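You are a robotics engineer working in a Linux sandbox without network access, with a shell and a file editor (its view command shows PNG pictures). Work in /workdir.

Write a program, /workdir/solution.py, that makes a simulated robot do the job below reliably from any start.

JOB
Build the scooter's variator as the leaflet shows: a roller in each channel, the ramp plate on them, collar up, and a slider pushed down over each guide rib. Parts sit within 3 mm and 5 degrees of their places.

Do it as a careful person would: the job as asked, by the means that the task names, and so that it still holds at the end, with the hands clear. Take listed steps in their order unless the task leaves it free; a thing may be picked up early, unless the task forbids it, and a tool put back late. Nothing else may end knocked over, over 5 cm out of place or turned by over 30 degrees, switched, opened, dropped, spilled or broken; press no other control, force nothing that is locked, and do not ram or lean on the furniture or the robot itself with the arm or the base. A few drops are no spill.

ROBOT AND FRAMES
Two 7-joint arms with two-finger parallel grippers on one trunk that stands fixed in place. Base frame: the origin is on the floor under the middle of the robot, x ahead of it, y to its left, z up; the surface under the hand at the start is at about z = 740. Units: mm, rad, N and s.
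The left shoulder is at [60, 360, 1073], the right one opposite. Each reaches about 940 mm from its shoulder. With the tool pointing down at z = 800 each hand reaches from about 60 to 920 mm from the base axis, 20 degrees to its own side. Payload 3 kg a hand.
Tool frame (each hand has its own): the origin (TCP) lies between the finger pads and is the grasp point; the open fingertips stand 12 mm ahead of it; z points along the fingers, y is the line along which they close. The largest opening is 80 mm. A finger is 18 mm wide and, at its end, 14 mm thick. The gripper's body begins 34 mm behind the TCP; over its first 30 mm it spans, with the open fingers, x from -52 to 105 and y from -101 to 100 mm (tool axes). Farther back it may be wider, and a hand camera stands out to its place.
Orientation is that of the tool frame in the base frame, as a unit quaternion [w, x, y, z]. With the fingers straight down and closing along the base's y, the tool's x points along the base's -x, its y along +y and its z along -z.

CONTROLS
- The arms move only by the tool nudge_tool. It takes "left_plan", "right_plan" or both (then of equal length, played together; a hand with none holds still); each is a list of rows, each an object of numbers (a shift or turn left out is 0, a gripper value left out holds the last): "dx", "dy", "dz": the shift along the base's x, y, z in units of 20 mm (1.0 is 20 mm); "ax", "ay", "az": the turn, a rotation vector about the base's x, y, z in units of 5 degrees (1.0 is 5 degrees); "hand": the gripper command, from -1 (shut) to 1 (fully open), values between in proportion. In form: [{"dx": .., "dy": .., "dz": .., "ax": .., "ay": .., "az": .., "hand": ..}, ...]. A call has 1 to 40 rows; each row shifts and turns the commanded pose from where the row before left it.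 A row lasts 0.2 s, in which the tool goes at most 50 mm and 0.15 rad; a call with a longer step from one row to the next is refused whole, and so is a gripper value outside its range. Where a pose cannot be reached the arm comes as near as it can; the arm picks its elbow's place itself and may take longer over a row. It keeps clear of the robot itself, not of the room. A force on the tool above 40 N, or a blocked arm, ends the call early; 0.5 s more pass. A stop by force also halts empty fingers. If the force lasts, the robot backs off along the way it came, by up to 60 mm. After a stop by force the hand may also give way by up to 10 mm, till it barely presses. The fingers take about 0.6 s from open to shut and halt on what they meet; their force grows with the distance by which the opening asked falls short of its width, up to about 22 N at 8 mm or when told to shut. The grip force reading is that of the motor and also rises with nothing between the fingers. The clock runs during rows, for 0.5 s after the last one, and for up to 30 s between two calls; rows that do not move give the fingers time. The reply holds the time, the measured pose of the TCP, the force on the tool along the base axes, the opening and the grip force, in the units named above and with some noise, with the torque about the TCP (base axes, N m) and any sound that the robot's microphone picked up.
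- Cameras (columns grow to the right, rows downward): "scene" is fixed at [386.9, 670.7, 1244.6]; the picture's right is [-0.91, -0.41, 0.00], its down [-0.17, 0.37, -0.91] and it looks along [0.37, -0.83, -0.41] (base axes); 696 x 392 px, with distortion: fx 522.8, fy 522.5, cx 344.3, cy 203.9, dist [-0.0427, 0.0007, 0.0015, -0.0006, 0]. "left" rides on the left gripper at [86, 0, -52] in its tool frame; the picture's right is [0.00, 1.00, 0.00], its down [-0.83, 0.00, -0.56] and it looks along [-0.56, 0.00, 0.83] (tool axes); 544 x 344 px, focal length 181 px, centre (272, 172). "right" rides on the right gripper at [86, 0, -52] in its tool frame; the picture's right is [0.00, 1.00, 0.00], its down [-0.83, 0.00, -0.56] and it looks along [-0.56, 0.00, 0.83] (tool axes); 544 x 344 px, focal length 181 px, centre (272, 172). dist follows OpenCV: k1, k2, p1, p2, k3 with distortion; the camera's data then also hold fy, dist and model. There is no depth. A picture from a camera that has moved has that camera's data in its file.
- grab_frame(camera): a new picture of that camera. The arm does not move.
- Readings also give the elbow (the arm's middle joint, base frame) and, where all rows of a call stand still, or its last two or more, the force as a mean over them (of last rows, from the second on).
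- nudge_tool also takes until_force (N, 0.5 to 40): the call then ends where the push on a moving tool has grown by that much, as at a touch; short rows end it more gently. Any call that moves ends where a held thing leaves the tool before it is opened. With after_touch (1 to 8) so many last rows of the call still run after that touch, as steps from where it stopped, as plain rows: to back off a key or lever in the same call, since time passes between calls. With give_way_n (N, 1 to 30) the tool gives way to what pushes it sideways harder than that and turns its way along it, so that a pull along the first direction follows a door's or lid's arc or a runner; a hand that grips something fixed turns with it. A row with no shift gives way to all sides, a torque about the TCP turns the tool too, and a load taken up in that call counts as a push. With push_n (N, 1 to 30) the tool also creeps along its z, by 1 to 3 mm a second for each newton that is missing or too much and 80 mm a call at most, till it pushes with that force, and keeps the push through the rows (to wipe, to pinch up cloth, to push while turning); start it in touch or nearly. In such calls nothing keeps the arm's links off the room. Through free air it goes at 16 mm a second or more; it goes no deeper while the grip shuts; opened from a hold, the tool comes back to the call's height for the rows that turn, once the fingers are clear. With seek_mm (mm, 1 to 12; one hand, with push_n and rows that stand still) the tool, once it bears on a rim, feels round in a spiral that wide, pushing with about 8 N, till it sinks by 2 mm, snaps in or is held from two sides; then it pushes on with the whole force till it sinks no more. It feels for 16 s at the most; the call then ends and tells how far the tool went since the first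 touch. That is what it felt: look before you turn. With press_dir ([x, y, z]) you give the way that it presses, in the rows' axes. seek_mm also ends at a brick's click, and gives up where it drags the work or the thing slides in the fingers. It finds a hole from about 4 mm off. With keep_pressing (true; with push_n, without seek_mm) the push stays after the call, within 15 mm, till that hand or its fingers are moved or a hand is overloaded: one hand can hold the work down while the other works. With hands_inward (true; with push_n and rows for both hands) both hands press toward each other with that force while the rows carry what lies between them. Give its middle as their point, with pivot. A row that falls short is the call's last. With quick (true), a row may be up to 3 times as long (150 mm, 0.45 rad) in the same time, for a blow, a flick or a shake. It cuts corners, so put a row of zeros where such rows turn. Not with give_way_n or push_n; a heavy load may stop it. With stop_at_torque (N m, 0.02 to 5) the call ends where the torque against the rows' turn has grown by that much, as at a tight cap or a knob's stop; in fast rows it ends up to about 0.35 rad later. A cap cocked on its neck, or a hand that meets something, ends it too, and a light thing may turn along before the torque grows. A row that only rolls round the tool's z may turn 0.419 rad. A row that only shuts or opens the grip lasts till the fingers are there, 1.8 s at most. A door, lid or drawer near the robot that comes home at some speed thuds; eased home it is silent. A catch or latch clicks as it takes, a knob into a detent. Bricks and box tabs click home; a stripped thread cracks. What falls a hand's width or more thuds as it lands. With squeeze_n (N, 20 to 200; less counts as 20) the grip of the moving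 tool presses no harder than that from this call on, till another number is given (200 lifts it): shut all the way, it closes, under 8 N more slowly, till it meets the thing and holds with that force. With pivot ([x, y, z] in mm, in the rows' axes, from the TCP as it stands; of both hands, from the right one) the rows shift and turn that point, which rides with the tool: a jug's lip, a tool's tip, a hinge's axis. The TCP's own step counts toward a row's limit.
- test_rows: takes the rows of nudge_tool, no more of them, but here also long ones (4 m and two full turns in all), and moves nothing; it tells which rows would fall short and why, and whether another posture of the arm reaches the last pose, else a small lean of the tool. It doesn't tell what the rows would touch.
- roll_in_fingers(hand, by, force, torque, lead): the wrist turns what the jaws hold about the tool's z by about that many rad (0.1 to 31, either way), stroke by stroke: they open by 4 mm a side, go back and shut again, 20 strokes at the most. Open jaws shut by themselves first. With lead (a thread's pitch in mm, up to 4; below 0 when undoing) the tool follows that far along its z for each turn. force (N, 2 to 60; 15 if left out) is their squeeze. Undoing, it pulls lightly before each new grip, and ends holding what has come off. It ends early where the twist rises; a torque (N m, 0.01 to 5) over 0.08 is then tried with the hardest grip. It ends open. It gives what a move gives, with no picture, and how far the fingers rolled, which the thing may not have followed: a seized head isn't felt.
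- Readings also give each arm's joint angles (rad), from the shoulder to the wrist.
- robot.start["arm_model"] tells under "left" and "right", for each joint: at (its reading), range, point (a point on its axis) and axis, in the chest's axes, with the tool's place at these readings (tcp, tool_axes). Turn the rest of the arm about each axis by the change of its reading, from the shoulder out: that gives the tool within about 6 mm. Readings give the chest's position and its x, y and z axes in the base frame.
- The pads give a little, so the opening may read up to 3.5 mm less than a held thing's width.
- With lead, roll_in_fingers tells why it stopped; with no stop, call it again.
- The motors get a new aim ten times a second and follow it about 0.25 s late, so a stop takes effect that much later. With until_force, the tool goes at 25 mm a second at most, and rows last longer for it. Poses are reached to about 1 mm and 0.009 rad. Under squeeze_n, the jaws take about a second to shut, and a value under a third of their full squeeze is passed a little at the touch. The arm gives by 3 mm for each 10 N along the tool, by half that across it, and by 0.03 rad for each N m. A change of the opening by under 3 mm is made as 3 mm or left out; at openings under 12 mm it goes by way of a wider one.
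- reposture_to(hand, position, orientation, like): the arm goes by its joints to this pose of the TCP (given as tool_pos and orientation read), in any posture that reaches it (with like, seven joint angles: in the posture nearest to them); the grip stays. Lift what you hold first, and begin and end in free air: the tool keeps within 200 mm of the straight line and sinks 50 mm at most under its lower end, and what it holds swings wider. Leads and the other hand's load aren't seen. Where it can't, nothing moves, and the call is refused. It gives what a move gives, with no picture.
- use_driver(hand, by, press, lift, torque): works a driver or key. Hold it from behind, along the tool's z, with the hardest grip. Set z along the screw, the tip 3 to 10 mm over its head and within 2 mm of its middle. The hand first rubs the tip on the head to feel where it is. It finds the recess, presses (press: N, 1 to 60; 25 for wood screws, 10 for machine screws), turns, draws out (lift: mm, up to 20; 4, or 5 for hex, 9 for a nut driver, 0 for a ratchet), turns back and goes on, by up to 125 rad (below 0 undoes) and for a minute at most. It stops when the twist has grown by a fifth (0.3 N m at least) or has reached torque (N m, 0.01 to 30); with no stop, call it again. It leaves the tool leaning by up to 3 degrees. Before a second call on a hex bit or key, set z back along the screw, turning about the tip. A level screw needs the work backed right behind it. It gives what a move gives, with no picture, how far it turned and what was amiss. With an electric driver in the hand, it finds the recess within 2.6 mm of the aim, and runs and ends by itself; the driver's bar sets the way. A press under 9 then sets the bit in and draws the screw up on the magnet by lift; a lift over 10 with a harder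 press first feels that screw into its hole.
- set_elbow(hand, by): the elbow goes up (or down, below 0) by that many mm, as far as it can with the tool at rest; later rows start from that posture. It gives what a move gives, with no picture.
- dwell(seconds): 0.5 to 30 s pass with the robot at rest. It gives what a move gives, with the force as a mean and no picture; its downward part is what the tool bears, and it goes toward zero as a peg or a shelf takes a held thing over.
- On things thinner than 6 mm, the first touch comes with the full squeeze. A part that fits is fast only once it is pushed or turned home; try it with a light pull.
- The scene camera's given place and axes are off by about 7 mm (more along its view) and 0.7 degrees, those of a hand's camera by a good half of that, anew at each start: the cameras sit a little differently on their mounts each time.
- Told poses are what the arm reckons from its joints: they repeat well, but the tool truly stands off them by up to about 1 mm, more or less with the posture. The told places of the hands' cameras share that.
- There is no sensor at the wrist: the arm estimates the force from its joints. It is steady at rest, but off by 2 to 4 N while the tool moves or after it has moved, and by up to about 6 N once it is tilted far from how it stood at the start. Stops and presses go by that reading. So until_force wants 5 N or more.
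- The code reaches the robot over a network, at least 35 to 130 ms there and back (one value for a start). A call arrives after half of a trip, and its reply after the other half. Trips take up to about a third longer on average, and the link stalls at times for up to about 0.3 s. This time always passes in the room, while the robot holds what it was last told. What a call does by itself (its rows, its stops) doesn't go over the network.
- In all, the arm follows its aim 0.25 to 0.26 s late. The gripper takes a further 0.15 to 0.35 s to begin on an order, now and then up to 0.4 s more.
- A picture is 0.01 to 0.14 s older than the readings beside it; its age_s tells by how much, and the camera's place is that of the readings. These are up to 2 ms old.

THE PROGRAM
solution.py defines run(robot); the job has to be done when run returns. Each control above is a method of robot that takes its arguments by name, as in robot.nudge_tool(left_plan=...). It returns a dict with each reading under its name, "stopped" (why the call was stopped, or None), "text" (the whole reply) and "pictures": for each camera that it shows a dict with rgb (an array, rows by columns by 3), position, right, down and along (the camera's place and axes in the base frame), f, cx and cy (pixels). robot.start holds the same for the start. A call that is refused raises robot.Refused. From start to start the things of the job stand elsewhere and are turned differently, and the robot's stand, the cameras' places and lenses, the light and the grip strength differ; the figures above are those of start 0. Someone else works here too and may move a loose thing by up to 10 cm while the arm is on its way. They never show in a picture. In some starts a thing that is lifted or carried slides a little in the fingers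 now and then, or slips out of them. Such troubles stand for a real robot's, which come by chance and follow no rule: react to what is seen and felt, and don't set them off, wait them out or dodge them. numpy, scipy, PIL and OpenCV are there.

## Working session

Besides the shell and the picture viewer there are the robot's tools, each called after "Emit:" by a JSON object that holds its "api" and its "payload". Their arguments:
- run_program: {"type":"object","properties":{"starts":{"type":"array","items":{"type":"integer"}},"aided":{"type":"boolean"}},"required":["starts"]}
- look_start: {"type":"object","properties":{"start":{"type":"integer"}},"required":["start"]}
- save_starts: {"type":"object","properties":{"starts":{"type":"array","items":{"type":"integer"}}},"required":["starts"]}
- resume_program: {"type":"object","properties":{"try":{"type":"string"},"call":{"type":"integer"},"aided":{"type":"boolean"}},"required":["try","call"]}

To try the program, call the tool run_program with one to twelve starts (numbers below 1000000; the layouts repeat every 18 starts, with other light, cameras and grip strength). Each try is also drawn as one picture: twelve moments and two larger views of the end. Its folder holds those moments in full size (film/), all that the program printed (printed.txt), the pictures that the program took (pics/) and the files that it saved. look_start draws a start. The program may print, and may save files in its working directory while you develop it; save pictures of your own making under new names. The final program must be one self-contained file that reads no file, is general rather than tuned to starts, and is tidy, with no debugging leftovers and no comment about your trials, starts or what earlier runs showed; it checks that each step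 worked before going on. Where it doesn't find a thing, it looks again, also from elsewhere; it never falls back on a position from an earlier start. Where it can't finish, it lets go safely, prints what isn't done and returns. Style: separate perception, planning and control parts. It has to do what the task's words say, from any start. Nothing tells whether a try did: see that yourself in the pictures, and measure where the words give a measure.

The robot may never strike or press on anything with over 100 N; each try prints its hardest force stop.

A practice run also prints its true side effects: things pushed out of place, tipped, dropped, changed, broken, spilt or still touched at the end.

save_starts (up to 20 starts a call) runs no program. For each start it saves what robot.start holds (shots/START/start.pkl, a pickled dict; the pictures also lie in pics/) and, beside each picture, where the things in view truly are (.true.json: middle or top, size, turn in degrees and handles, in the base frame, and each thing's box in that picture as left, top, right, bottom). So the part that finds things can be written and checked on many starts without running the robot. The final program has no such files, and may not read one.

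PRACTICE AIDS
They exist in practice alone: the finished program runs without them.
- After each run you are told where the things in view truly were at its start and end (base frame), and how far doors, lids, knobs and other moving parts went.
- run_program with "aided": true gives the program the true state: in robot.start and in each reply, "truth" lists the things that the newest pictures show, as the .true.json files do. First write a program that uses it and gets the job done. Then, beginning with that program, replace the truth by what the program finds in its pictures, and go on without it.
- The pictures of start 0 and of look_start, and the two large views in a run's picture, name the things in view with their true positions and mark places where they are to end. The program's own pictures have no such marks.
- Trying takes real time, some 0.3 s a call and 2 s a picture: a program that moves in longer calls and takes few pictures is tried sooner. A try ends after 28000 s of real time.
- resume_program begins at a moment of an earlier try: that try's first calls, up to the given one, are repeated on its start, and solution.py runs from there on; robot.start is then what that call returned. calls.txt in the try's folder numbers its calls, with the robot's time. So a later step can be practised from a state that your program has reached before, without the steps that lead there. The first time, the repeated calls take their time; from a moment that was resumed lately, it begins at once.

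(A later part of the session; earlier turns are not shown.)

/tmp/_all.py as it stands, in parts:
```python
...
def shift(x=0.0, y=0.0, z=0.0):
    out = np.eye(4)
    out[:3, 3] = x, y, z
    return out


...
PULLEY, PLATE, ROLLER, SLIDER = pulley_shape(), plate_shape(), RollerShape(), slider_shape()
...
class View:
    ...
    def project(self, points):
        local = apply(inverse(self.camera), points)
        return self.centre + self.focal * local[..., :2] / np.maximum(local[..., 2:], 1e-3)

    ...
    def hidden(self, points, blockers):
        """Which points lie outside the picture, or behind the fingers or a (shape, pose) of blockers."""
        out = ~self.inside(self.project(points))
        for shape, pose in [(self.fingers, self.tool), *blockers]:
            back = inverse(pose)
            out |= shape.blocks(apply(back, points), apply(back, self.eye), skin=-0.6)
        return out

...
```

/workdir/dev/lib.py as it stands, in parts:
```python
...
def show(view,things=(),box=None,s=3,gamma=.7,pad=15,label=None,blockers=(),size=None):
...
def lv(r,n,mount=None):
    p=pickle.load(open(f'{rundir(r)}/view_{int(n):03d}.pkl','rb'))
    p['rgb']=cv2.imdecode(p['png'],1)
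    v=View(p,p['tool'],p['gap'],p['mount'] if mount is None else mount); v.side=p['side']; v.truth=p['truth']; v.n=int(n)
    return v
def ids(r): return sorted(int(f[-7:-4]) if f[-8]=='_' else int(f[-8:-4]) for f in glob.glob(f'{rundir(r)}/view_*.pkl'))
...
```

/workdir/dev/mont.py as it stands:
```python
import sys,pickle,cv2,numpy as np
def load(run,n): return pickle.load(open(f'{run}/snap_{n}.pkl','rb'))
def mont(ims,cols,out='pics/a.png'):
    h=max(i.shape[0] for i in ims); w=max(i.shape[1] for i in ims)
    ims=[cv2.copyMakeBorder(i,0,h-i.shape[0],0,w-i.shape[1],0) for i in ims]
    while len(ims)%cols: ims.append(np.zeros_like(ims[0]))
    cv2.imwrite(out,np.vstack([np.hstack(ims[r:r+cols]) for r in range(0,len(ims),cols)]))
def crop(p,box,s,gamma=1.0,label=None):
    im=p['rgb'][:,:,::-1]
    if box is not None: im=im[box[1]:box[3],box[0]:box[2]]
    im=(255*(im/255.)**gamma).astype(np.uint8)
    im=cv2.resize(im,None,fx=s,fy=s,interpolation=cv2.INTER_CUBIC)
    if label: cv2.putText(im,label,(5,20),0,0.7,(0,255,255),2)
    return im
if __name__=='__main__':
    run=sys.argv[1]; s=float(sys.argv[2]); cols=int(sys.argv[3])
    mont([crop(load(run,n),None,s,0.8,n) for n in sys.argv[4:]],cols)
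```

View /workdir/runs/016_start0/film.png

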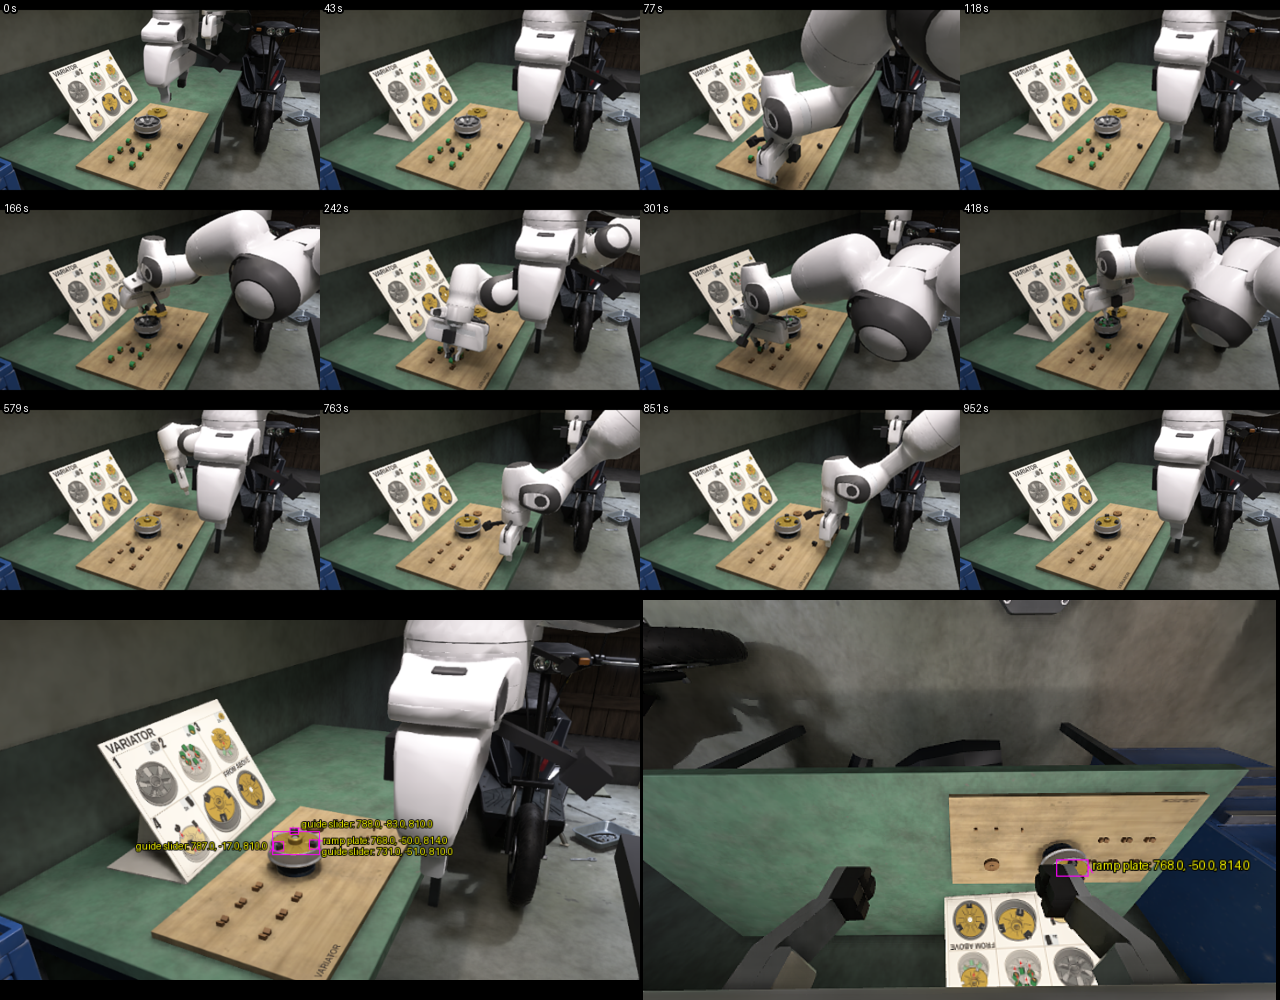

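```bash
cd /workdir/dev; tail -32 ../runs/016_start3/trace.txt | grep -E "look|find|!!" | cut -c1-200; python - <<'E'
from lib import *
r='16_3'; al=ids(r); ims=[]
for n in al:
    v=lv(r,n)
    if not v.hidden(np.array([[796,-9,763.]]),[(PULLEY,shift(769,-50,754))])[0] and n>93 or n in (88,):
        p=v.project([790,-25,770]); ims.append(show(v,[],np.r_[np.maximum(p-[70,55],0),p+[70,55]].astype(int),3.6,label=n,gamma=.6))
print(len(ims)); mont(ims[:6],3,'/workdir/pics/a.png')
E
grep -A14 -m1 -n "=== slider" ../runs/016_start0/trace.txt | tail -3 | cut -c1-150; grep -B12 -m1 "did not go down" ../runs/016_start0/trace.txt | cut -c1-150
```

```text
  #151 look left [699.1 -23.1 841. ] roll 180 lean -15 F [ 0.5  1.2 -0.6] gap 80.1
  #154 look left [699.2 -78.5 840.6] roll -180 lean -15 F [ 2.1 -0.4  0.3] gap 80.1
  #157 look left [696.9 139.7 870.9] roll 0 lean -20 F [ 0.1 -0.9 -0.6] gap 80.1
  #160 look left [773.6 139.6 865.8] roll -180 lean -25 F [ 1.   0.8 -2.5] gap 80.1
  #164 look right [ 697.5 -241.   870.7] roll -0 lean -20 F [1.2 0.  1.5] gap 80.1
  #167 look right [696.6 -50.5 870.8] roll 0 lean -20 F [0.7 0.3 0.2] gap 80.1
  #170 look right [773.3 -50.7 865.4] roll 180 lean -25 F [ 1.4 -0.7  0.7] gap 80.1
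  #173 look right [ 773.5 -240.4  865.7] roll -180 lean -25 F [0.8 0.4 0.7] gap 80.1
find_loose [('p', [803, -216, 763], 1), ('r', [718, 44, 767], 1), ('r', [799, 154, 767], 1), ('r', [799, 99, 768], 1), ('r', [718, 154, 767], 1), ('r', [719, 99, 768], 1), ('r', [795, -10, 763], 0), (
!! take_stock there is no place to look from
!! assemble there is no place to look from
5
317-aim_at_seat in hand ([-6.6, 0.0, 13.2], [0.7, 0.2, 0.5]) vs [-5.6, -0.0, 13.2] sup 0.57 
318-  #288 t536.6 r n4 d[-2.3, 2.7, -14.2]  {'until_force': 8} -> [787.4, -81.2, 845.8] F[0.7, -1.5, 1.7] gap 16.6 22.8  
319-  #289 t539.0 r n9 d[0.0, 0.0, -11.0]  {'until_force': 8} -> [787.0, -81.3, 835.4] F[0.0, 0.3, 1.6] gap 16.6 22.4  
  #287 look right [789.7 -84.3 860.2] roll 120 lean -15 F [-1.5 -0.3  0.8] gap 16.6
refit_pulley ([768.6, -49.1, 753.9], [60.0, -0.0, -0.0]) 
aim_at_seat in hand ([-6.6, 0.0, 13.2], [0.7, 0.2, 0.5]) vs [-5.6, -0.0, 13.2] sup 0.57 
  #288 t536.6 r n4 d[-2.3, 2.7, -14.2]  {'until_force': 8} -> [787.4, -81.2, 845.8] F[0.7, -1.5, 1.7] gap 16.6 22.8  
  #289 t539.0 r n9 d[0.0, 0.0, -11.0]  {'until_force': 8} -> [787.0, -81.3, 835.4] F[0.0, 0.3, 1.6] gap 16.6 22.4  
  #290 t540.4 r n4 d[1.1, -1.9, 0.0]   -> [787.9, -83.3, 835.3] F[0.0, -0.1, 1.8] gap 16.6 22.5  
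  #291 t544.5 r n18 d[0.0, 0.0, -16.0]   -> [789.0, -82.5, 830.5] F[-3.6, -3.0, 18.4] gap 16.6 21.5  
  #292 t547.1 r n10 d[0.0, 0.0, 25.0]   -> [787.7, -82.9, 844.8] F[0.0, -0.4, 0.3] gap 16.6 22.1  
  #293 t550.6 r n14 d[74.2, -34.2, 6.4]   -> [861.9, -117.4, 851.2] F[0.6, -0.4, 0.7] gap 16.6 22.2  
  #294 t553.8 r n11 d[0.0, 0.3, -59.1]  {'until_force': 10} -> [862.8, -117.1, 792.5] F[-0.1, 0.0, 1.0] gap 16.6 22.0  
  #295 t555.0 r n3 d[-0.9, 0.0, -7.4]  {'until_force': 8} -> [861.1, -116.9, 784.7] F[-1.8, 1.1, 1.3] gap 16.6 22.4  
  #296 t557.5 r n10 d[0.0, 0.0, -8.0]  {'until_force': 6} -> [861.6, -117.3, 776.8] F[-0.8, -0.6, 1.6] gap 16.6 21.8  
!! assemble the slider did not go down its rib
```

View /workdir/pics/a.png

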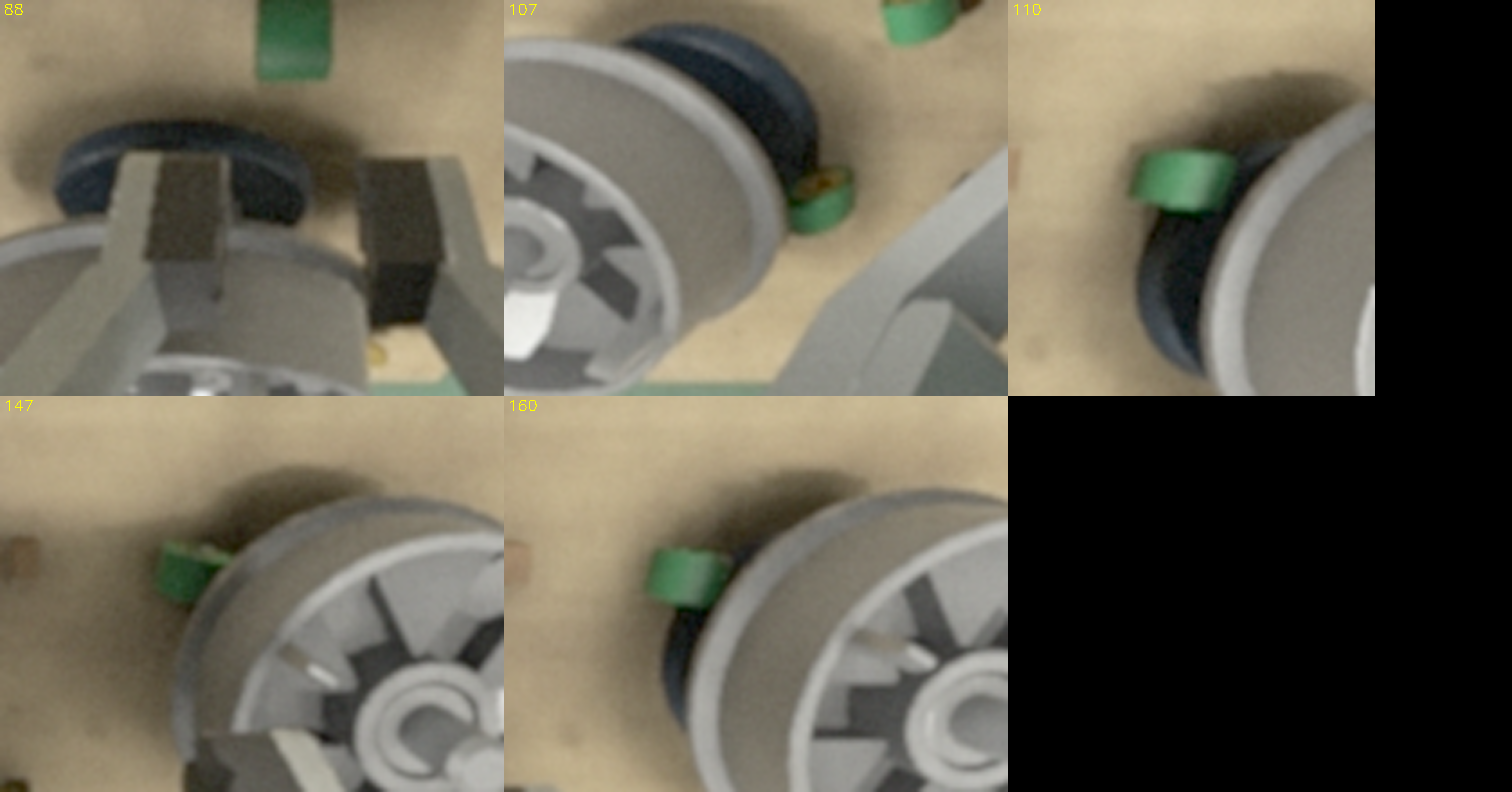

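```bash
cd /workdir; ls; wc -l src/*; cat build.sh; cat src/00_head.py src/10_shapes.py
```

```text
__pycache__
build.sh
dev
pics
runs
shots
solution.py
src
start0
   84 src/00_head.py
  232 src/10_shapes.py
  203 src/20_vision.py
  102 src/30_finding.py
  269 src/40_scene.py
  216 src/50_planning.py
  235 src/55_routes.py
  109 src/70_control.py
  237 src/80_job.py
 1687 total
#!/bin/bash
cd /workdir
if [ "$1" = final ]; then cat src/[0-8]*.py > solution.py; else cat src/[0-8]*.py dev/hook.py dev/hook2.py > solution.py; fi
python -m py_compile solution.py && wc -l solution.py
"""Builds a scooter's variator: six rollers, the ramp plate and three guide sliders.

The file has five parts: the shapes of things, perception, planning, control, and the job.
Lengths are in mm and angles in degrees; a pose is a 4 x 4 matrix in the robot's base frame.
"""
import functools
import itertools
from dataclasses import dataclass

import cv2
import numpy as np
from scipy.optimize import linear_sum_assignment
from scipy.spatial import ConvexHull
from scipy.spatial.transform import Rotation

SIDES = ("left", "right")
UP = np.array([0.0, 0.0, 1.0])


class Setback(Exception):
    """A step did not work; the job takes stock and tries again."""


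def turn(axis, degrees):
    """The pose that turns about "x", "y" or "z"."""
    out = np.eye(4)
    out[:3, :3] = Rotation.from_euler(axis, degrees, degrees=True).as_matrix()
    return out


def shift(x=0.0, y=0.0, z=0.0):
    out = np.eye(4)
    out[:3, 3] = x, y, z
    return out


def inverse(pose):
    out = np.zeros_like(pose)
    out[..., :3, :3] = np.swapaxes(pose[..., :3, :3], -1, -2)
    out[..., :3, 3] = -np.einsum("...ji,...j->...i", pose[..., :3, :3], pose[..., :3, 3])
    out[..., 3, 3] = 1
    return out


def apply(pose, points):
    return np.asarray(points, float) @ pose[:3, :3].T + pose[:3, 3]


def moved_to(pose, position):
    out = pose.copy()
    out[:3, 3] = position
    return out


def twisted(pose, rotation_vector):
    """The pose turned about its own origin by a rotation vector (rad, base axes)."""
    out = pose.copy()
    out[:3, :3] = Rotation.from_rotvec(rotation_vector).as_matrix() @ pose[:3, :3]
    return out


def rotation_between(start, end):
    return Rotation.from_matrix(end[:3, :3] @ start[:3, :3].T).as_rotvec()


def unit(vectors):
    return vectors / (np.linalg.norm(vectors, axis=-1, keepdims=True) + 1e-12)


def angle_between(a, b):
    return np.degrees(np.arccos(np.clip(unit(a) @ unit(b), -1, 1)))


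def yaw_of(pose):
    return np.degrees(np.arctan2(pose[1, 0], pose[0, 0]))


def wrapped(angle, period=360.0):
    return (angle + period / 2) % period - period / 2


def apart(a, b):
    """The level distance between two points."""
    return float(np.hypot(a[0] - b[0], a[1] - b[1]))


# --------------------------------------------------------------------------------------
# Shapes
# --------------------------------------------------------------------------------------

def ring_points(radius, z, count=24, start=0.0, end=360.0):
    angles = np.radians(np.linspace(start, end, count, endpoint=end - start < 360))
    return np.stack([radius * np.cos(angles), radius * np.sin(angles), np.full(count, z)], 1)


def box_corners(xs, ys, zs):
    return np.array(list(itertools.product(xs, ys, zs)), float)


def ball_around(points):
    middle = (points.min(0) + points.max(0)) / 2
    return np.append(middle, np.sqrt(np.sum((points - middle) ** 2, 1).max()))


class Shape:
    """A thing's edges, as sample points with directions, and its bulk, as convex solids."""

    def __init__(self, spacing):
        self.spacing = spacing
        self.points, self.directions, self.lengths = np.zeros((0, 3)), np.zeros((0, 3)), np.zeros(0)
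        self.corners, self.planes, self.balls = [], [], np.zeros((0, 4))

    def _add(self, points, directions, length):
        self.points = np.vstack([self.points, points])
        self.directions = np.vstack([self.directions, directions])
        self.lengths = np.append(self.lengths, np.full(len(points), length / len(points)))

    def add_lines(self, *corners, at=np.eye(4)):
        corners = apply(at, corners)
        for a, b in zip(corners, corners[1:]):
            length = np.linalg.norm(b - a)
            count = max(1, round(length / self.spacing))
            self._add(a + np.outer((np.arange(count) + 0.7) / (count + 0.4), b - a),
                      np.tile(unit(b - a), (count, 1)), length)

    def add_arc(self, radius, z, start=0.0, end=360.0, at=np.eye(4)):
        length = radius * np.radians(end - start)
        points = ring_points(radius, z, max(3, round(length / self.spacing)), start, end)
        self._add(apply(at, points), unit(np.cross(UP, points)) @ at[:3, :3].T, length)

    def add_solid(self, corners, at=np.eye(4)):
        corners = apply(at, corners)
        self.corners.append(corners)
        self.planes.append(np.unique(np.round(ConvexHull(corners).equations, 5), axis=0))
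        self.balls = np.vstack([self.balls, ball_around(corners)])

    def add_cylinder(self, radius, bottom, top, at=np.eye(4)):
        self.add_solid(np.vstack([ring_points(radius, bottom), ring_points(radius, top)]), at)

    def edges(self, eye):
        return self.points, self.directions, self.lengths

    def blocks(self, points, eye, skin=0.25):
        """Which lines of sight, from the eye to these points, pass through the bulk."""
        blocked = np.zeros(len(points), bool)
        ball = ball_around(points)
        sight, offsets = eye - ball[:3], self.balls[:, :3] - ball[:3]
        offsets = offsets - np.outer(np.clip(offsets @ sight / (sight @ sight), 0, 1), sight)
        for planes in itertools.compress(self.planes, np.hypot.reduce(offsets, 1) < self.balls[:, 3] + ball[3] + 1):
            depth = points @ planes[:, :3].T + planes[:, 3] + skin
            slope = (eye - points) @ planes[:, :3].T + 1e-9
            crossing = -depth / slope
            blocked |= np.where(slope < 0, crossing, 0).max(1) < np.where(slope > 0, crossing, 1).min(1)
        return blocked


class RollerShape(Shape):
    """A cylinder along y, whose outline depends on where it is seen from."""

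    def __init__(self):
        super().__init__(1.8)
        lying = turn("x", 90)
        for s in (-1, 1):
            self.add_arc(ROLLER_RADIUS - 0.2, s * (ROLLER_LENGTH / 2 - 0.3), at=lying)
            self.add_arc(ROLLER_CORE, s * (ROLLER_LENGTH / 2 - 0.1), at=lying)
        self.add_cylinder(ROLLER_RADIUS - 0.2, 0.2 - ROLLER_LENGTH / 2, ROLLER_LENGTH / 2 - 0.2, lying)

    def edges(self, eye):
        flank = np.arctan2(eye[2], eye[0]) + np.array([-1, 1]) * np.arccos(
            min(1.0, ROLLER_RADIUS / (np.hypot(eye[0], eye[2]) + 1e-6)))
        points = [(ROLLER_RADIUS * np.cos(a), y, ROLLER_RADIUS * np.sin(a))
                  for a in flank for y in np.linspace(-5.4, 5.4, 7)]
        return (np.vstack([self.points, points]), np.vstack([self.directions, [(0, 1, 0)] * 14]),
                np.append(self.lengths, [2.0] * 14))


# The pulley's origin is on its axis, level with the board; its ribs are at 0, 120 and 240 degrees.
CHANNEL_FLOOR, CHANNEL_TOP, CHANNEL_HALF_WIDTH = 34.7, 43.55, 7.7
HUB_TOP, RIM_TOP, POST_TOP, RIB_TOP = 49.4, 55.0, 66.0, 67.0
PULLEY_RADIUS, RIM_INSIDE, RIM_OUTSIDE = 54.2, 46.1, 50.05
ROLLER_RADIUS, ROLLER_LENGTH, ROLLER_CORE = 9.0, 14.0, 6.6
PLATE_RADIUS, PLATE_THICKNESS, COLLAR_RADIUS, COLLAR_TOP = 45.1, 3.0, 14.05, 14.6
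BOARD_SIZE, BOARD_THICKNESS = (540.0, 300.0), 14.0
CRADLE_HEIGHT, PLATE_STAND_HEIGHT = 14.0, 10.0
PLATE_SEAT = CHANNEL_FLOOR + 2 * ROLLER_RADIUS
ROLLER_SEATS = [turn("z", a) @ shift(26.4, 0, CHANNEL_FLOOR + ROLLER_RADIUS) for a in range(30, 360, 60)]
SLIDER_SEATS = [turn("z", a) @ shift(38.3, 0, PLATE_SEAT + PLATE_THICKNESS) for a in (0, 120, 240)]


def pulley_shape():
    shape = Shape(3.0)
    for radius, z in ((RIM_OUTSIDE, RIM_TOP), (RIM_INSIDE, RIM_TOP), (PULLEY_RADIUS, 32.8),
                      (16.9, HUB_TOP), (12.75, HUB_TOP), (5.0, POST_TOP), (7.0, POST_TOP - 2.1)):
        shape.add_arc(radius, z)
    shape.add_cylinder(PULLEY_RADIUS, 30, 32.8)
    shape.add_cylinder(RIM_OUTSIDE, 22, CHANNEL_FLOOR)
    shape.add_cylinder(16.9, 22, HUB_TOP)
    shape.add_solid(np.vstack([ring_points(7, 40), ring_points(7, POST_TOP - 2.1), ring_points(5, POST_TOP)]))
    for start in range(0, 360, 15):
        shape.add_solid(np.vstack([ring_points(r, z, 2, start - 1, start + 16)
                                   for r in (RIM_INSIDE + 0.3, RIM_OUTSIDE) for z in (30, RIM_TOP)]))
    for angle in range(30, 360, 60):
        at, half = turn("z", angle), CHANNEL_HALF_WIDTH
        for y in (-half, half):
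            shape.add_lines((17, y, CHANNEL_TOP), (38, y, CHANNEL_TOP), at=at)
            shape.add_lines((17, y, CHANNEL_FLOOR), (30.15, y, CHANNEL_FLOOR), (45.5, y, 47.6), at=at)
        shape.add_lines((30.15, -half, CHANNEL_FLOOR), (30.15, half, CHANNEL_FLOOR), at=at)
        shape.add_arc(RIM_INSIDE, 48.0, angle - 7, angle + 7)
        shape.add_arc(RIM_INSIDE, CHANNEL_TOP, angle + 13, angle + 47)
        shape.add_solid(box_corners((30.15, 46), (-half, half), [CHANNEL_FLOOR]).tolist()
                        + [(46, -half, 48), (46, half, 48)], at)
        shape.add_solid([(x, y, z) for x, y in ((2 * half, 0), (45.7, -17.5), (45.7, 17.5))
                         for z in (30, CHANNEL_TOP)], turn("z", angle + 30))
    for angle in (0, 120, 240):
        at = turn("z", angle)
        for s in (-1, 1):
            shape.add_lines((39.1, 2.05 * s, CHANNEL_TOP), (39.1, 2.05 * s, 61.5), (39.1, 0.68 * s, RIB_TOP),
                            (47.1, 0.68 * s, RIB_TOP), (47.1, 2.05 * s, 61.5), (47.1, 2.05 * s, RIM_TOP), at=at)
        shape.add_solid(np.vstack([box_corners((39.1, 47.1), (-2.05, 2.05), (40, 61.5)),
                                   box_corners((39.1, 47.1), (-0.68, 0.68), [RIB_TOP])]), at)
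    return shape


def plate_shape():
    """The origin is in the middle of the underside; the notches are at 0, 120 and 240 degrees."""
    shape, top = Shape(2.0), PLATE_THICKNESS
    for radius, z in ((COLLAR_RADIUS, COLLAR_TOP), (7.5, COLLAR_TOP), (COLLAR_RADIUS, 4.4)):
        shape.add_arc(radius, z)
    shape.add_cylinder(COLLAR_RADIUS, 0, COLLAR_TOP)
    for angle in (0, 120, 240):
        at = turn("z", angle)
        shape.add_arc(PLATE_RADIUS, top, angle + 11, angle + 109)
        shape.add_lines((44.4, -6.65, top), (33.45, -6.65, top), (33.45, 6.65, top), (44.4, 6.65, top), at=at)
        shape.add_solid(box_corners((0, 33.45), (-7.5, 7.5), (0, top)), at)
        shape.add_solid(np.vstack([np.vstack([ring_points(PLATE_RADIUS, z, 12, 8.5, 111.5), (3.84, 6.65, z)])
                                   for z in (0, top)]), at)
    return shape


def slider_shape():
    """The origin is in the middle; the wide head is up and the slot opens toward x."""
    def outline(back, half, z):
        return [(back, -half, z), (6, -half, z), (6, -2.5, z), (0.2, -2.5, z),
                (0.2, 2.5, z), (6, 2.5, z), (6, half, z), (back, half, z), (back, -half, z)]

    shape = Shape(1.5)
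    top, neck = outline(-6, 8.45, 8.5), outline(-6, 8.45, -0.1)
    foot, ankle, sole = outline(-4, 6, -0.1), outline(-4, 6, -6.1), outline(-2.5, 4.3, -8.5)
    shape.add_lines(*top)
    shape.add_lines(*sole)
    shape.add_lines(neck[6], neck[7], neck[0], neck[1])
    for i in (1, 6):
        shape.add_lines(neck[i], foot[i])
    for i in (0, 1, 6, 7):
        shape.add_lines(top[i], neck[i])
        shape.add_lines(foot[i], ankle[i], sole[i])
    for i in (2, 3, 4, 5):
        shape.add_lines(top[i], sole[i])
    for i, s in ((3, -1), (4, 1)):
        shape.add_lines(top[i], (0.2, 8.45 * s, 8.5), (0.2, 8.45 * s, -0.1))
    shape.add_solid(box_corners((-6, 0.2), (-8.45, 8.45), (-0.1, 8.5)))
    shape.add_solid(np.vstack([box_corners((-4, 0.2), (-6, 6), (-6.1, 8)),
                               box_corners((-2.5, 0.2), (-4.3, 4.3), [-8.5])]))
    for s in (-1, 1):
        shape.add_solid(box_corners((-6, 6), (2.5 * s, 8.45 * s), (-0.1, 8.5)))
        shape.add_solid(np.vstack([box_corners((-4, 6), (2.5 * s, 6 * s), (-6.1, 8)),
                                   box_corners((-2.5, 6), (2.5 * s, 4.3 * s), [-8.5])]))
    return shape


def board_shape():
    """The origin is in the middle of the top face, which carries three pegs."""
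    shape, (x, y) = Shape(10.0), np.array(BOARD_SIZE) / 2
    shape.add_lines((-x, -y, 0), (x, -y, 0), (x, y, 0), (-x, y, 0), (-x, -y, 0))
    shape.add_solid(box_corners((-x, x), (-y, y), (-BOARD_THICKNESS, 0)))
    for at in (shift(105, -61.2) @ turn("z", 90), shift(164, -65), shift(211, -65)):
        shape.add_solid(box_corners((-4.2, 4.2), (-2, 2), (0, 9)), at)
    return shape


def cradle_shape():
    """The block that a roller rests on, in the frame of that roller."""
    shape = Shape(2.0)
    shape.add_solid(box_corners((-9.8, 9.8), (-6, 6), (-CRADLE_HEIGHT, -6)))
    return shape


FINGER_LINES = (((8.3, 0.5, 9.5), (8.3, 13.5, 9.71)), ((8.5, 14.45, 9.0), (8.7, 14.53, -5.5)),
                ((8.5, 9.6, 9.0), (8.7, 9.44, -5.4)), ((-8.7, 0.4, -5.65), (-8.7, 8.5, -6.08)),
                ((8.9, 15.51, -6.12), (10.4, 25.48, -23.32), (10.4, 25.23, -33.7)),
                ((-8.7, 7.83, -6.2), (-10.2, 16.57, -21.14), (-10.4, 11.7, -24.4), (-10.4, 11.7, -28.5)),
                ((8.9, 8.05, -6.43), (10.4, 17.46, -23.07)),
                ((10.4, 16.5, -23.35), (10.4, 11.6, -23.3), (10.4, 11.43, -33.7)))


def finger_shape(gap):
    """Both fingers, in the tool frame."""
    shape = Shape(2.0)
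    for s in (-1, 1):
        at = shift(y=s * gap / 2) @ np.diag([1.0, s, 1, 1])
        for line in FINGER_LINES:
            shape.add_lines(*line, at=at)
        shape.add_solid(np.vstack([box_corners((-8.8, 8.8), (0, 14.6), (-6, 9.5)),
                                   box_corners((-6, 6), (0, 14.6), [12])]), at)
        shape.add_solid(np.vstack([box_corners((-9, 9), (8, 15.5), [-6]),
                                   box_corners((-10.5, 10.5), (11.5, 25.5), (-23, -40))]), at)
    return shape


PULLEY, PLATE, ROLLER, SLIDER = pulley_shape(), plate_shape(), RollerShape(), slider_shape()
BOARD, CRADLE = board_shape(), cradle_shape()

# The ways a part can rest on a level surface: its turn, and the height of its origin.
SLIDER_RESTS = [shift(z=8.5), shift(z=6) @ turn("y", -90), shift(z=6) @ turn("y", 90),
                shift(z=8.5) @ turn("x", 90), shift(z=8.5) @ turn("x", -90), shift(z=8.5) @ turn("x", 180)]
ROLLER_RESTS = [shift(z=ROLLER_RADIUS), shift(z=ROLLER_LENGTH / 2) @ turn("x", 90)]
```

```bash
cd /workdir; cat src/20_vision.py
```

```text
# --------------------------------------------------------------------------------------
# Perception: cameras and the fitting of shapes to pictures
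# --------------------------------------------------------------------------------------

NOMINAL_MOUNT = shift(86.4, 0, -52.4) @ turn("y", -34.27) @ turn("z", 90)
HAND_ROW = 326
FIXED = 1e-3


class View:
    """A picture of a hand camera, with the tool's pose and the opening at that moment."""

    def __init__(self, picture, tool, gap, mount, side=None):
        self.side, self.rgb = side, np.asarray(picture["rgb"])
        self.smooth = cv2.GaussianBlur(self.rgb.astype(np.float32), (0, 0), 0.6)
        self.focal, self.centre = picture["f"], np.array([picture["cx"], picture["cy"]])
        self.tool, self.gap, self.mount = tool, gap, mount
        self.fingers = finger_shape(gap)

    @property
    def camera(self):
        return self.tool @ self.mount

    @property
    def eye(self):
        return self.camera[:3, 3]

    def project(self, points):
        local = apply(inverse(self.camera), points)
        return self.centre + self.focal * local[..., :2] / np.maximum(local[..., 2:], 1e-3)

    def rays(self, pixels):
        flat = (np.asarray(pixels, float) - self.centre) / self.focal
        return np.concatenate([flat, np.ones_like(flat[..., :1])], -1) @ self.camera[:3, :3].T

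    def on_level(self, pixels, z):
        """Where the rays through these pixels meet the height z."""
        rays = self.rays(pixels)
        return self.eye + rays * (z - self.eye[2]) / np.minimum(rays[..., 2:], -1e-6)

    def inside(self, pixels, border=3):
        return ((pixels[..., 0] > border) & (pixels[..., 0] < self.rgb.shape[1] - border)
                & (pixels[..., 1] > border) & (pixels[..., 1] < HAND_ROW))

    def hidden(self, points, blockers):
        """Which points lie outside the picture, or behind the fingers or a (shape, pose) of blockers."""
        out = ~self.inside(self.project(points))
        for shape, pose in [(self.fingers, self.tool), *blockers]:
            back = inverse(pose)
            out |= shape.blocks(apply(back, points), apply(back, self.eye), skin=-0.6)
        return out

    def cover(self, things, grow=0):
        """The pixels that these (shape, pose) pairs fill."""
        mask = np.zeros(self.rgb.shape[:2], np.uint8)
        for shape, pose in things:
            for corners in shape.corners:
                corners = apply(pose, corners)
                if ((corners - self.eye) @ self.camera[:3, 2]).min() > 5:
                    outline = cv2.convexHull(np.int32((self.project(corners) - 0.5) * 16))
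                    cv2.fillConvexPoly(mask, outline, 1, shift=4)
        return cv2.dilate(mask, np.ones((2 * grow + 1,) * 2, np.uint8)) > 0

    def clear(self, things=(), grow=2):
        """The pixels that show neither the hand nor these things."""
        mask = ~self.cover([(self.fingers, self.tool), *things], grow)
        mask[HAND_ROW:] = False
        return mask


def sample(image, pixels, interpolation=cv2.INTER_LINEAR):
    pixels = np.clip(pixels - 0.5, -9999, 9999).astype(np.float32)
    return cv2.remap(image, pixels[..., 0], pixels[..., 1], interpolation)


def seen_edges(view, shape, pose, blockers=()):
    """The shape's visible edge points: places, pixels, normals in the picture, lengths in pixels."""
    eye = apply(inverse(pose), view.eye)
    points, directions, lengths = shape.edges(eye)
    places = apply(pose, points)
    if blockers is None:
        keep = view.inside(view.project(places))
    else:
        keep = ~shape.blocks(points, eye) & ~view.hidden(places, blockers)
    places, directions = places[keep], directions[keep] @ pose[:3, :3].T
    pixels = view.project(places)
    along = (view.project(places + 0.05 * directions) - pixels) / 0.05
    return places, pixels, unit(along[:, ::-1] * [-1, 1]), lengths[keep] * np.linalg.norm(along, axis=1)


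def edge_profiles(view, pixels, normals, span):
    """The strength of the colour step along each normal, in quarter pixels."""
    steps = np.arange(-span - 0.75, span + 0.76, 0.25)
    line = pixels[:, None] + steps[:, None] * normals[:, None]
    across = normals[:, None, ::-1] * [-1, 1]
    colours = sum(sample(view.smooth, line + k * across, cv2.INTER_CUBIC) for k in (-0.8, 0, 0.8)) / 3
    return steps[2:-2], np.linalg.norm(colours[:, 4:] - colours[:, :-4], axis=2) / np.sqrt(3)


def nearest_edges(view, pixels, normals, span):
    """How far along each normal the likeliest edge lies, and how much to trust it (0 to 1)."""
    steps, strength = edge_profiles(view, pixels, normals, span)
    middle = strength[:, 1:-1]
    peaks = (middle >= strength[:, 2:]) & (middle > strength[:, :-2])
    merit = peaks * np.sqrt(middle) * np.exp(-0.5 * (steps[1:-1] / (0.6 * span)) ** 2)
    best, rows = merit.argmax(1) + 1, np.arange(len(pixels))
    before, peak, after = (strength[rows, best + k] for k in (-1, 0, 1))
    fine = np.clip(0.125 * (before - after) / (before - 2 * peak + after - 1e-9), -0.25, 0.25)
    return steps[best] + fine, (merit.max(1) > 0) * np.clip((peak - 2.5) / 9.0, 0, 1)


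@dataclass
class Fit:
    pose: np.ndarray
    support: float      # the share of the visible edges that the pictures bear out
    length: float       # the length of those edges in pixels

    @property
    def merit(self):
        """Edges that are borne out count for a pose, and missing ones against it."""
        return self.length * (1 - 0.35 / max(self.support, 1e-3))


def fit_shape(shape, guess, views, freedom, spans=(4, 3, 2, 1.5, 1.5), blockers=(), frame=np.eye(4),
              start=None):
    """Moves a shape till its edges lie on those in the pictures.

    freedom tells how far it may well be from the guess: three shifts along, and three turns about,
    the axes of frame. With blockers None, nothing counts as hidden.
    """
    pose = guess if start is None else start
    axes = frame[:3, :3]
    stiffness = 1 / np.r_[freedom[:3], np.radians(freedom[3:])] ** 2
    support = length = 0.0
    for span in spans:
        slopes, misses, trusts, lengths = [], [], [], []
        for view in views:
            places, pixels, normals, sizes = seen_edges(view, shape, pose, blockers)
            if not len(places):
                continue
            miss, trust = nearest_edges(view, pixels, normals, span)
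            camera = view.camera[:3, :3]
            local = np.c_[view.focal * normals, -np.sum(normals * (pixels - view.centre), 1)]
            slope = (local / ((places - view.eye) @ camera[:, 2:])) @ camera.T
            slopes.append(np.c_[slope @ axes, np.cross(places - pose[:3, 3], slope) @ axes])
            misses.append(miss)
            trusts.append(trust)
            lengths.append(sizes)
        if not slopes:
            return Fit(pose, 0.0, 0.0)
        slope, miss, trust, sizes = map(np.concatenate, (slopes, misses, trusts, lengths))
        strayed = np.r_[(pose[:3, 3] - guess[:3, 3]) @ axes, rotation_between(guess, pose) @ axes]
        step = np.zeros(6)
        for _ in range(6):
            weight = trust * np.minimum(sizes / 3, 1) / 0.5 ** 2
            weight = weight / (1 + ((miss - slope @ step) / (0.25 * span)) ** 2)
            step = np.linalg.solve(slope.T @ (slope * weight[:, None]) + np.diag(stiffness),
                                   slope.T @ (weight * miss) - stiffness * strayed)
        pose = shift(*(axes @ step[:3])) @ twisted(pose, axes @ step[3:])
        length = float(np.sum(sizes * trust * np.exp(-0.5 * ((miss - slope @ step) / 0.6) ** 2)))
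        support = length / sizes.sum()
    return Fit(pose, support, length)


def search_shape(shape, guesses, views, reach, freedom, blockers=(), finalists=10):
    """The best fit among many guesses, each of which may be off by the reach across the level."""
    steps = np.linspace(-reach, reach, 2 * int(reach / 0.8) + 1)
    offsets = box_corners(steps, steps, [0])
    scores = np.zeros((len(guesses), len(offsets)))
    for view in views:
        across, down = (cv2.Sobel(view.smooth, -1, *order, scale=1 / 8) for order in ((1, 0), (0, 1)))
        tensor = np.dstack([(a * b).mean(-1) for a, b in ((across, across), (across, down), (down, down))])
        tensor = cv2.GaussianBlur(tensor, (0, 0), 1.0)
        for score, guess in zip(scores, guesses):
            places, pixels, normals, sizes = seen_edges(view, shape, guess, blockers)
            if len(places):
                slides = view.project(guess[:3, 3] + offsets) - view.project(guess[:3, 3])
                xx, xy, yy = np.moveaxis(sample(tensor, pixels + slides[:, None]), -1, 0)
                (c, s) = normals.T
                lead = (xx - yy) * (c * c - s * s) + 4 * xy * c * s
                score += (np.clip(np.sqrt(np.maximum(lead, 0)) / 6, 0, 1) - 0.35) @ sizes
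    fits = [fit_shape(shape, shift(*offsets[scores[i].argmax()]) @ guesses[i], views, freedom, (3, 2, 1.5, 1.5), blockers)
            for i in np.argsort(-scores.max(1))[:finalists]]
    return sorted(fits, key=lambda fit: -fit.merit)


def calibrate_mount(views):
    """The camera's true pose in the tool frame, from how the fingers appear at one opening."""
    picture = dict(rgb=np.mean([v.rgb for v in views], 0), f=views[0].focal,
                   cx=views[0].centre[0], cy=views[0].centre[1])
    view = View(picture, np.eye(4), np.mean([v.gap for v in views]), NOMINAL_MOUNT)
    fingers = Shape(2.0)
    fingers.points = apply(inverse(NOMINAL_MOUNT), view.fingers.points)
    fingers.directions = view.fingers.directions @ NOMINAL_MOUNT[:3, :3]
    fingers.lengths = view.fingers.lengths
    fits = [fit_shape(fingers, NOMINAL_MOUNT, [view], (3, 3, 5, 0.5, 0.5, 0.8), (9, 6, 4, 3), None,
                      NOMINAL_MOUNT, NOMINAL_MOUNT @ shift(*offset))
            for offset in itertools.product((-2.5, 2.5), (-2.5, 2.5), (-5, 0, 5))]
    best = fit_shape(fingers, NOMINAL_MOUNT, [view], (3, 3, 5, 0.5, 0.5, 0.8), (3, 2, 1.5, 1.5), None,
                     NOMINAL_MOUNT, max(fits, key=lambda fit: fit.support).pose)
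    return NOMINAL_MOUNT @ inverse(best.pose) @ NOMINAL_MOUNT, best.support
```

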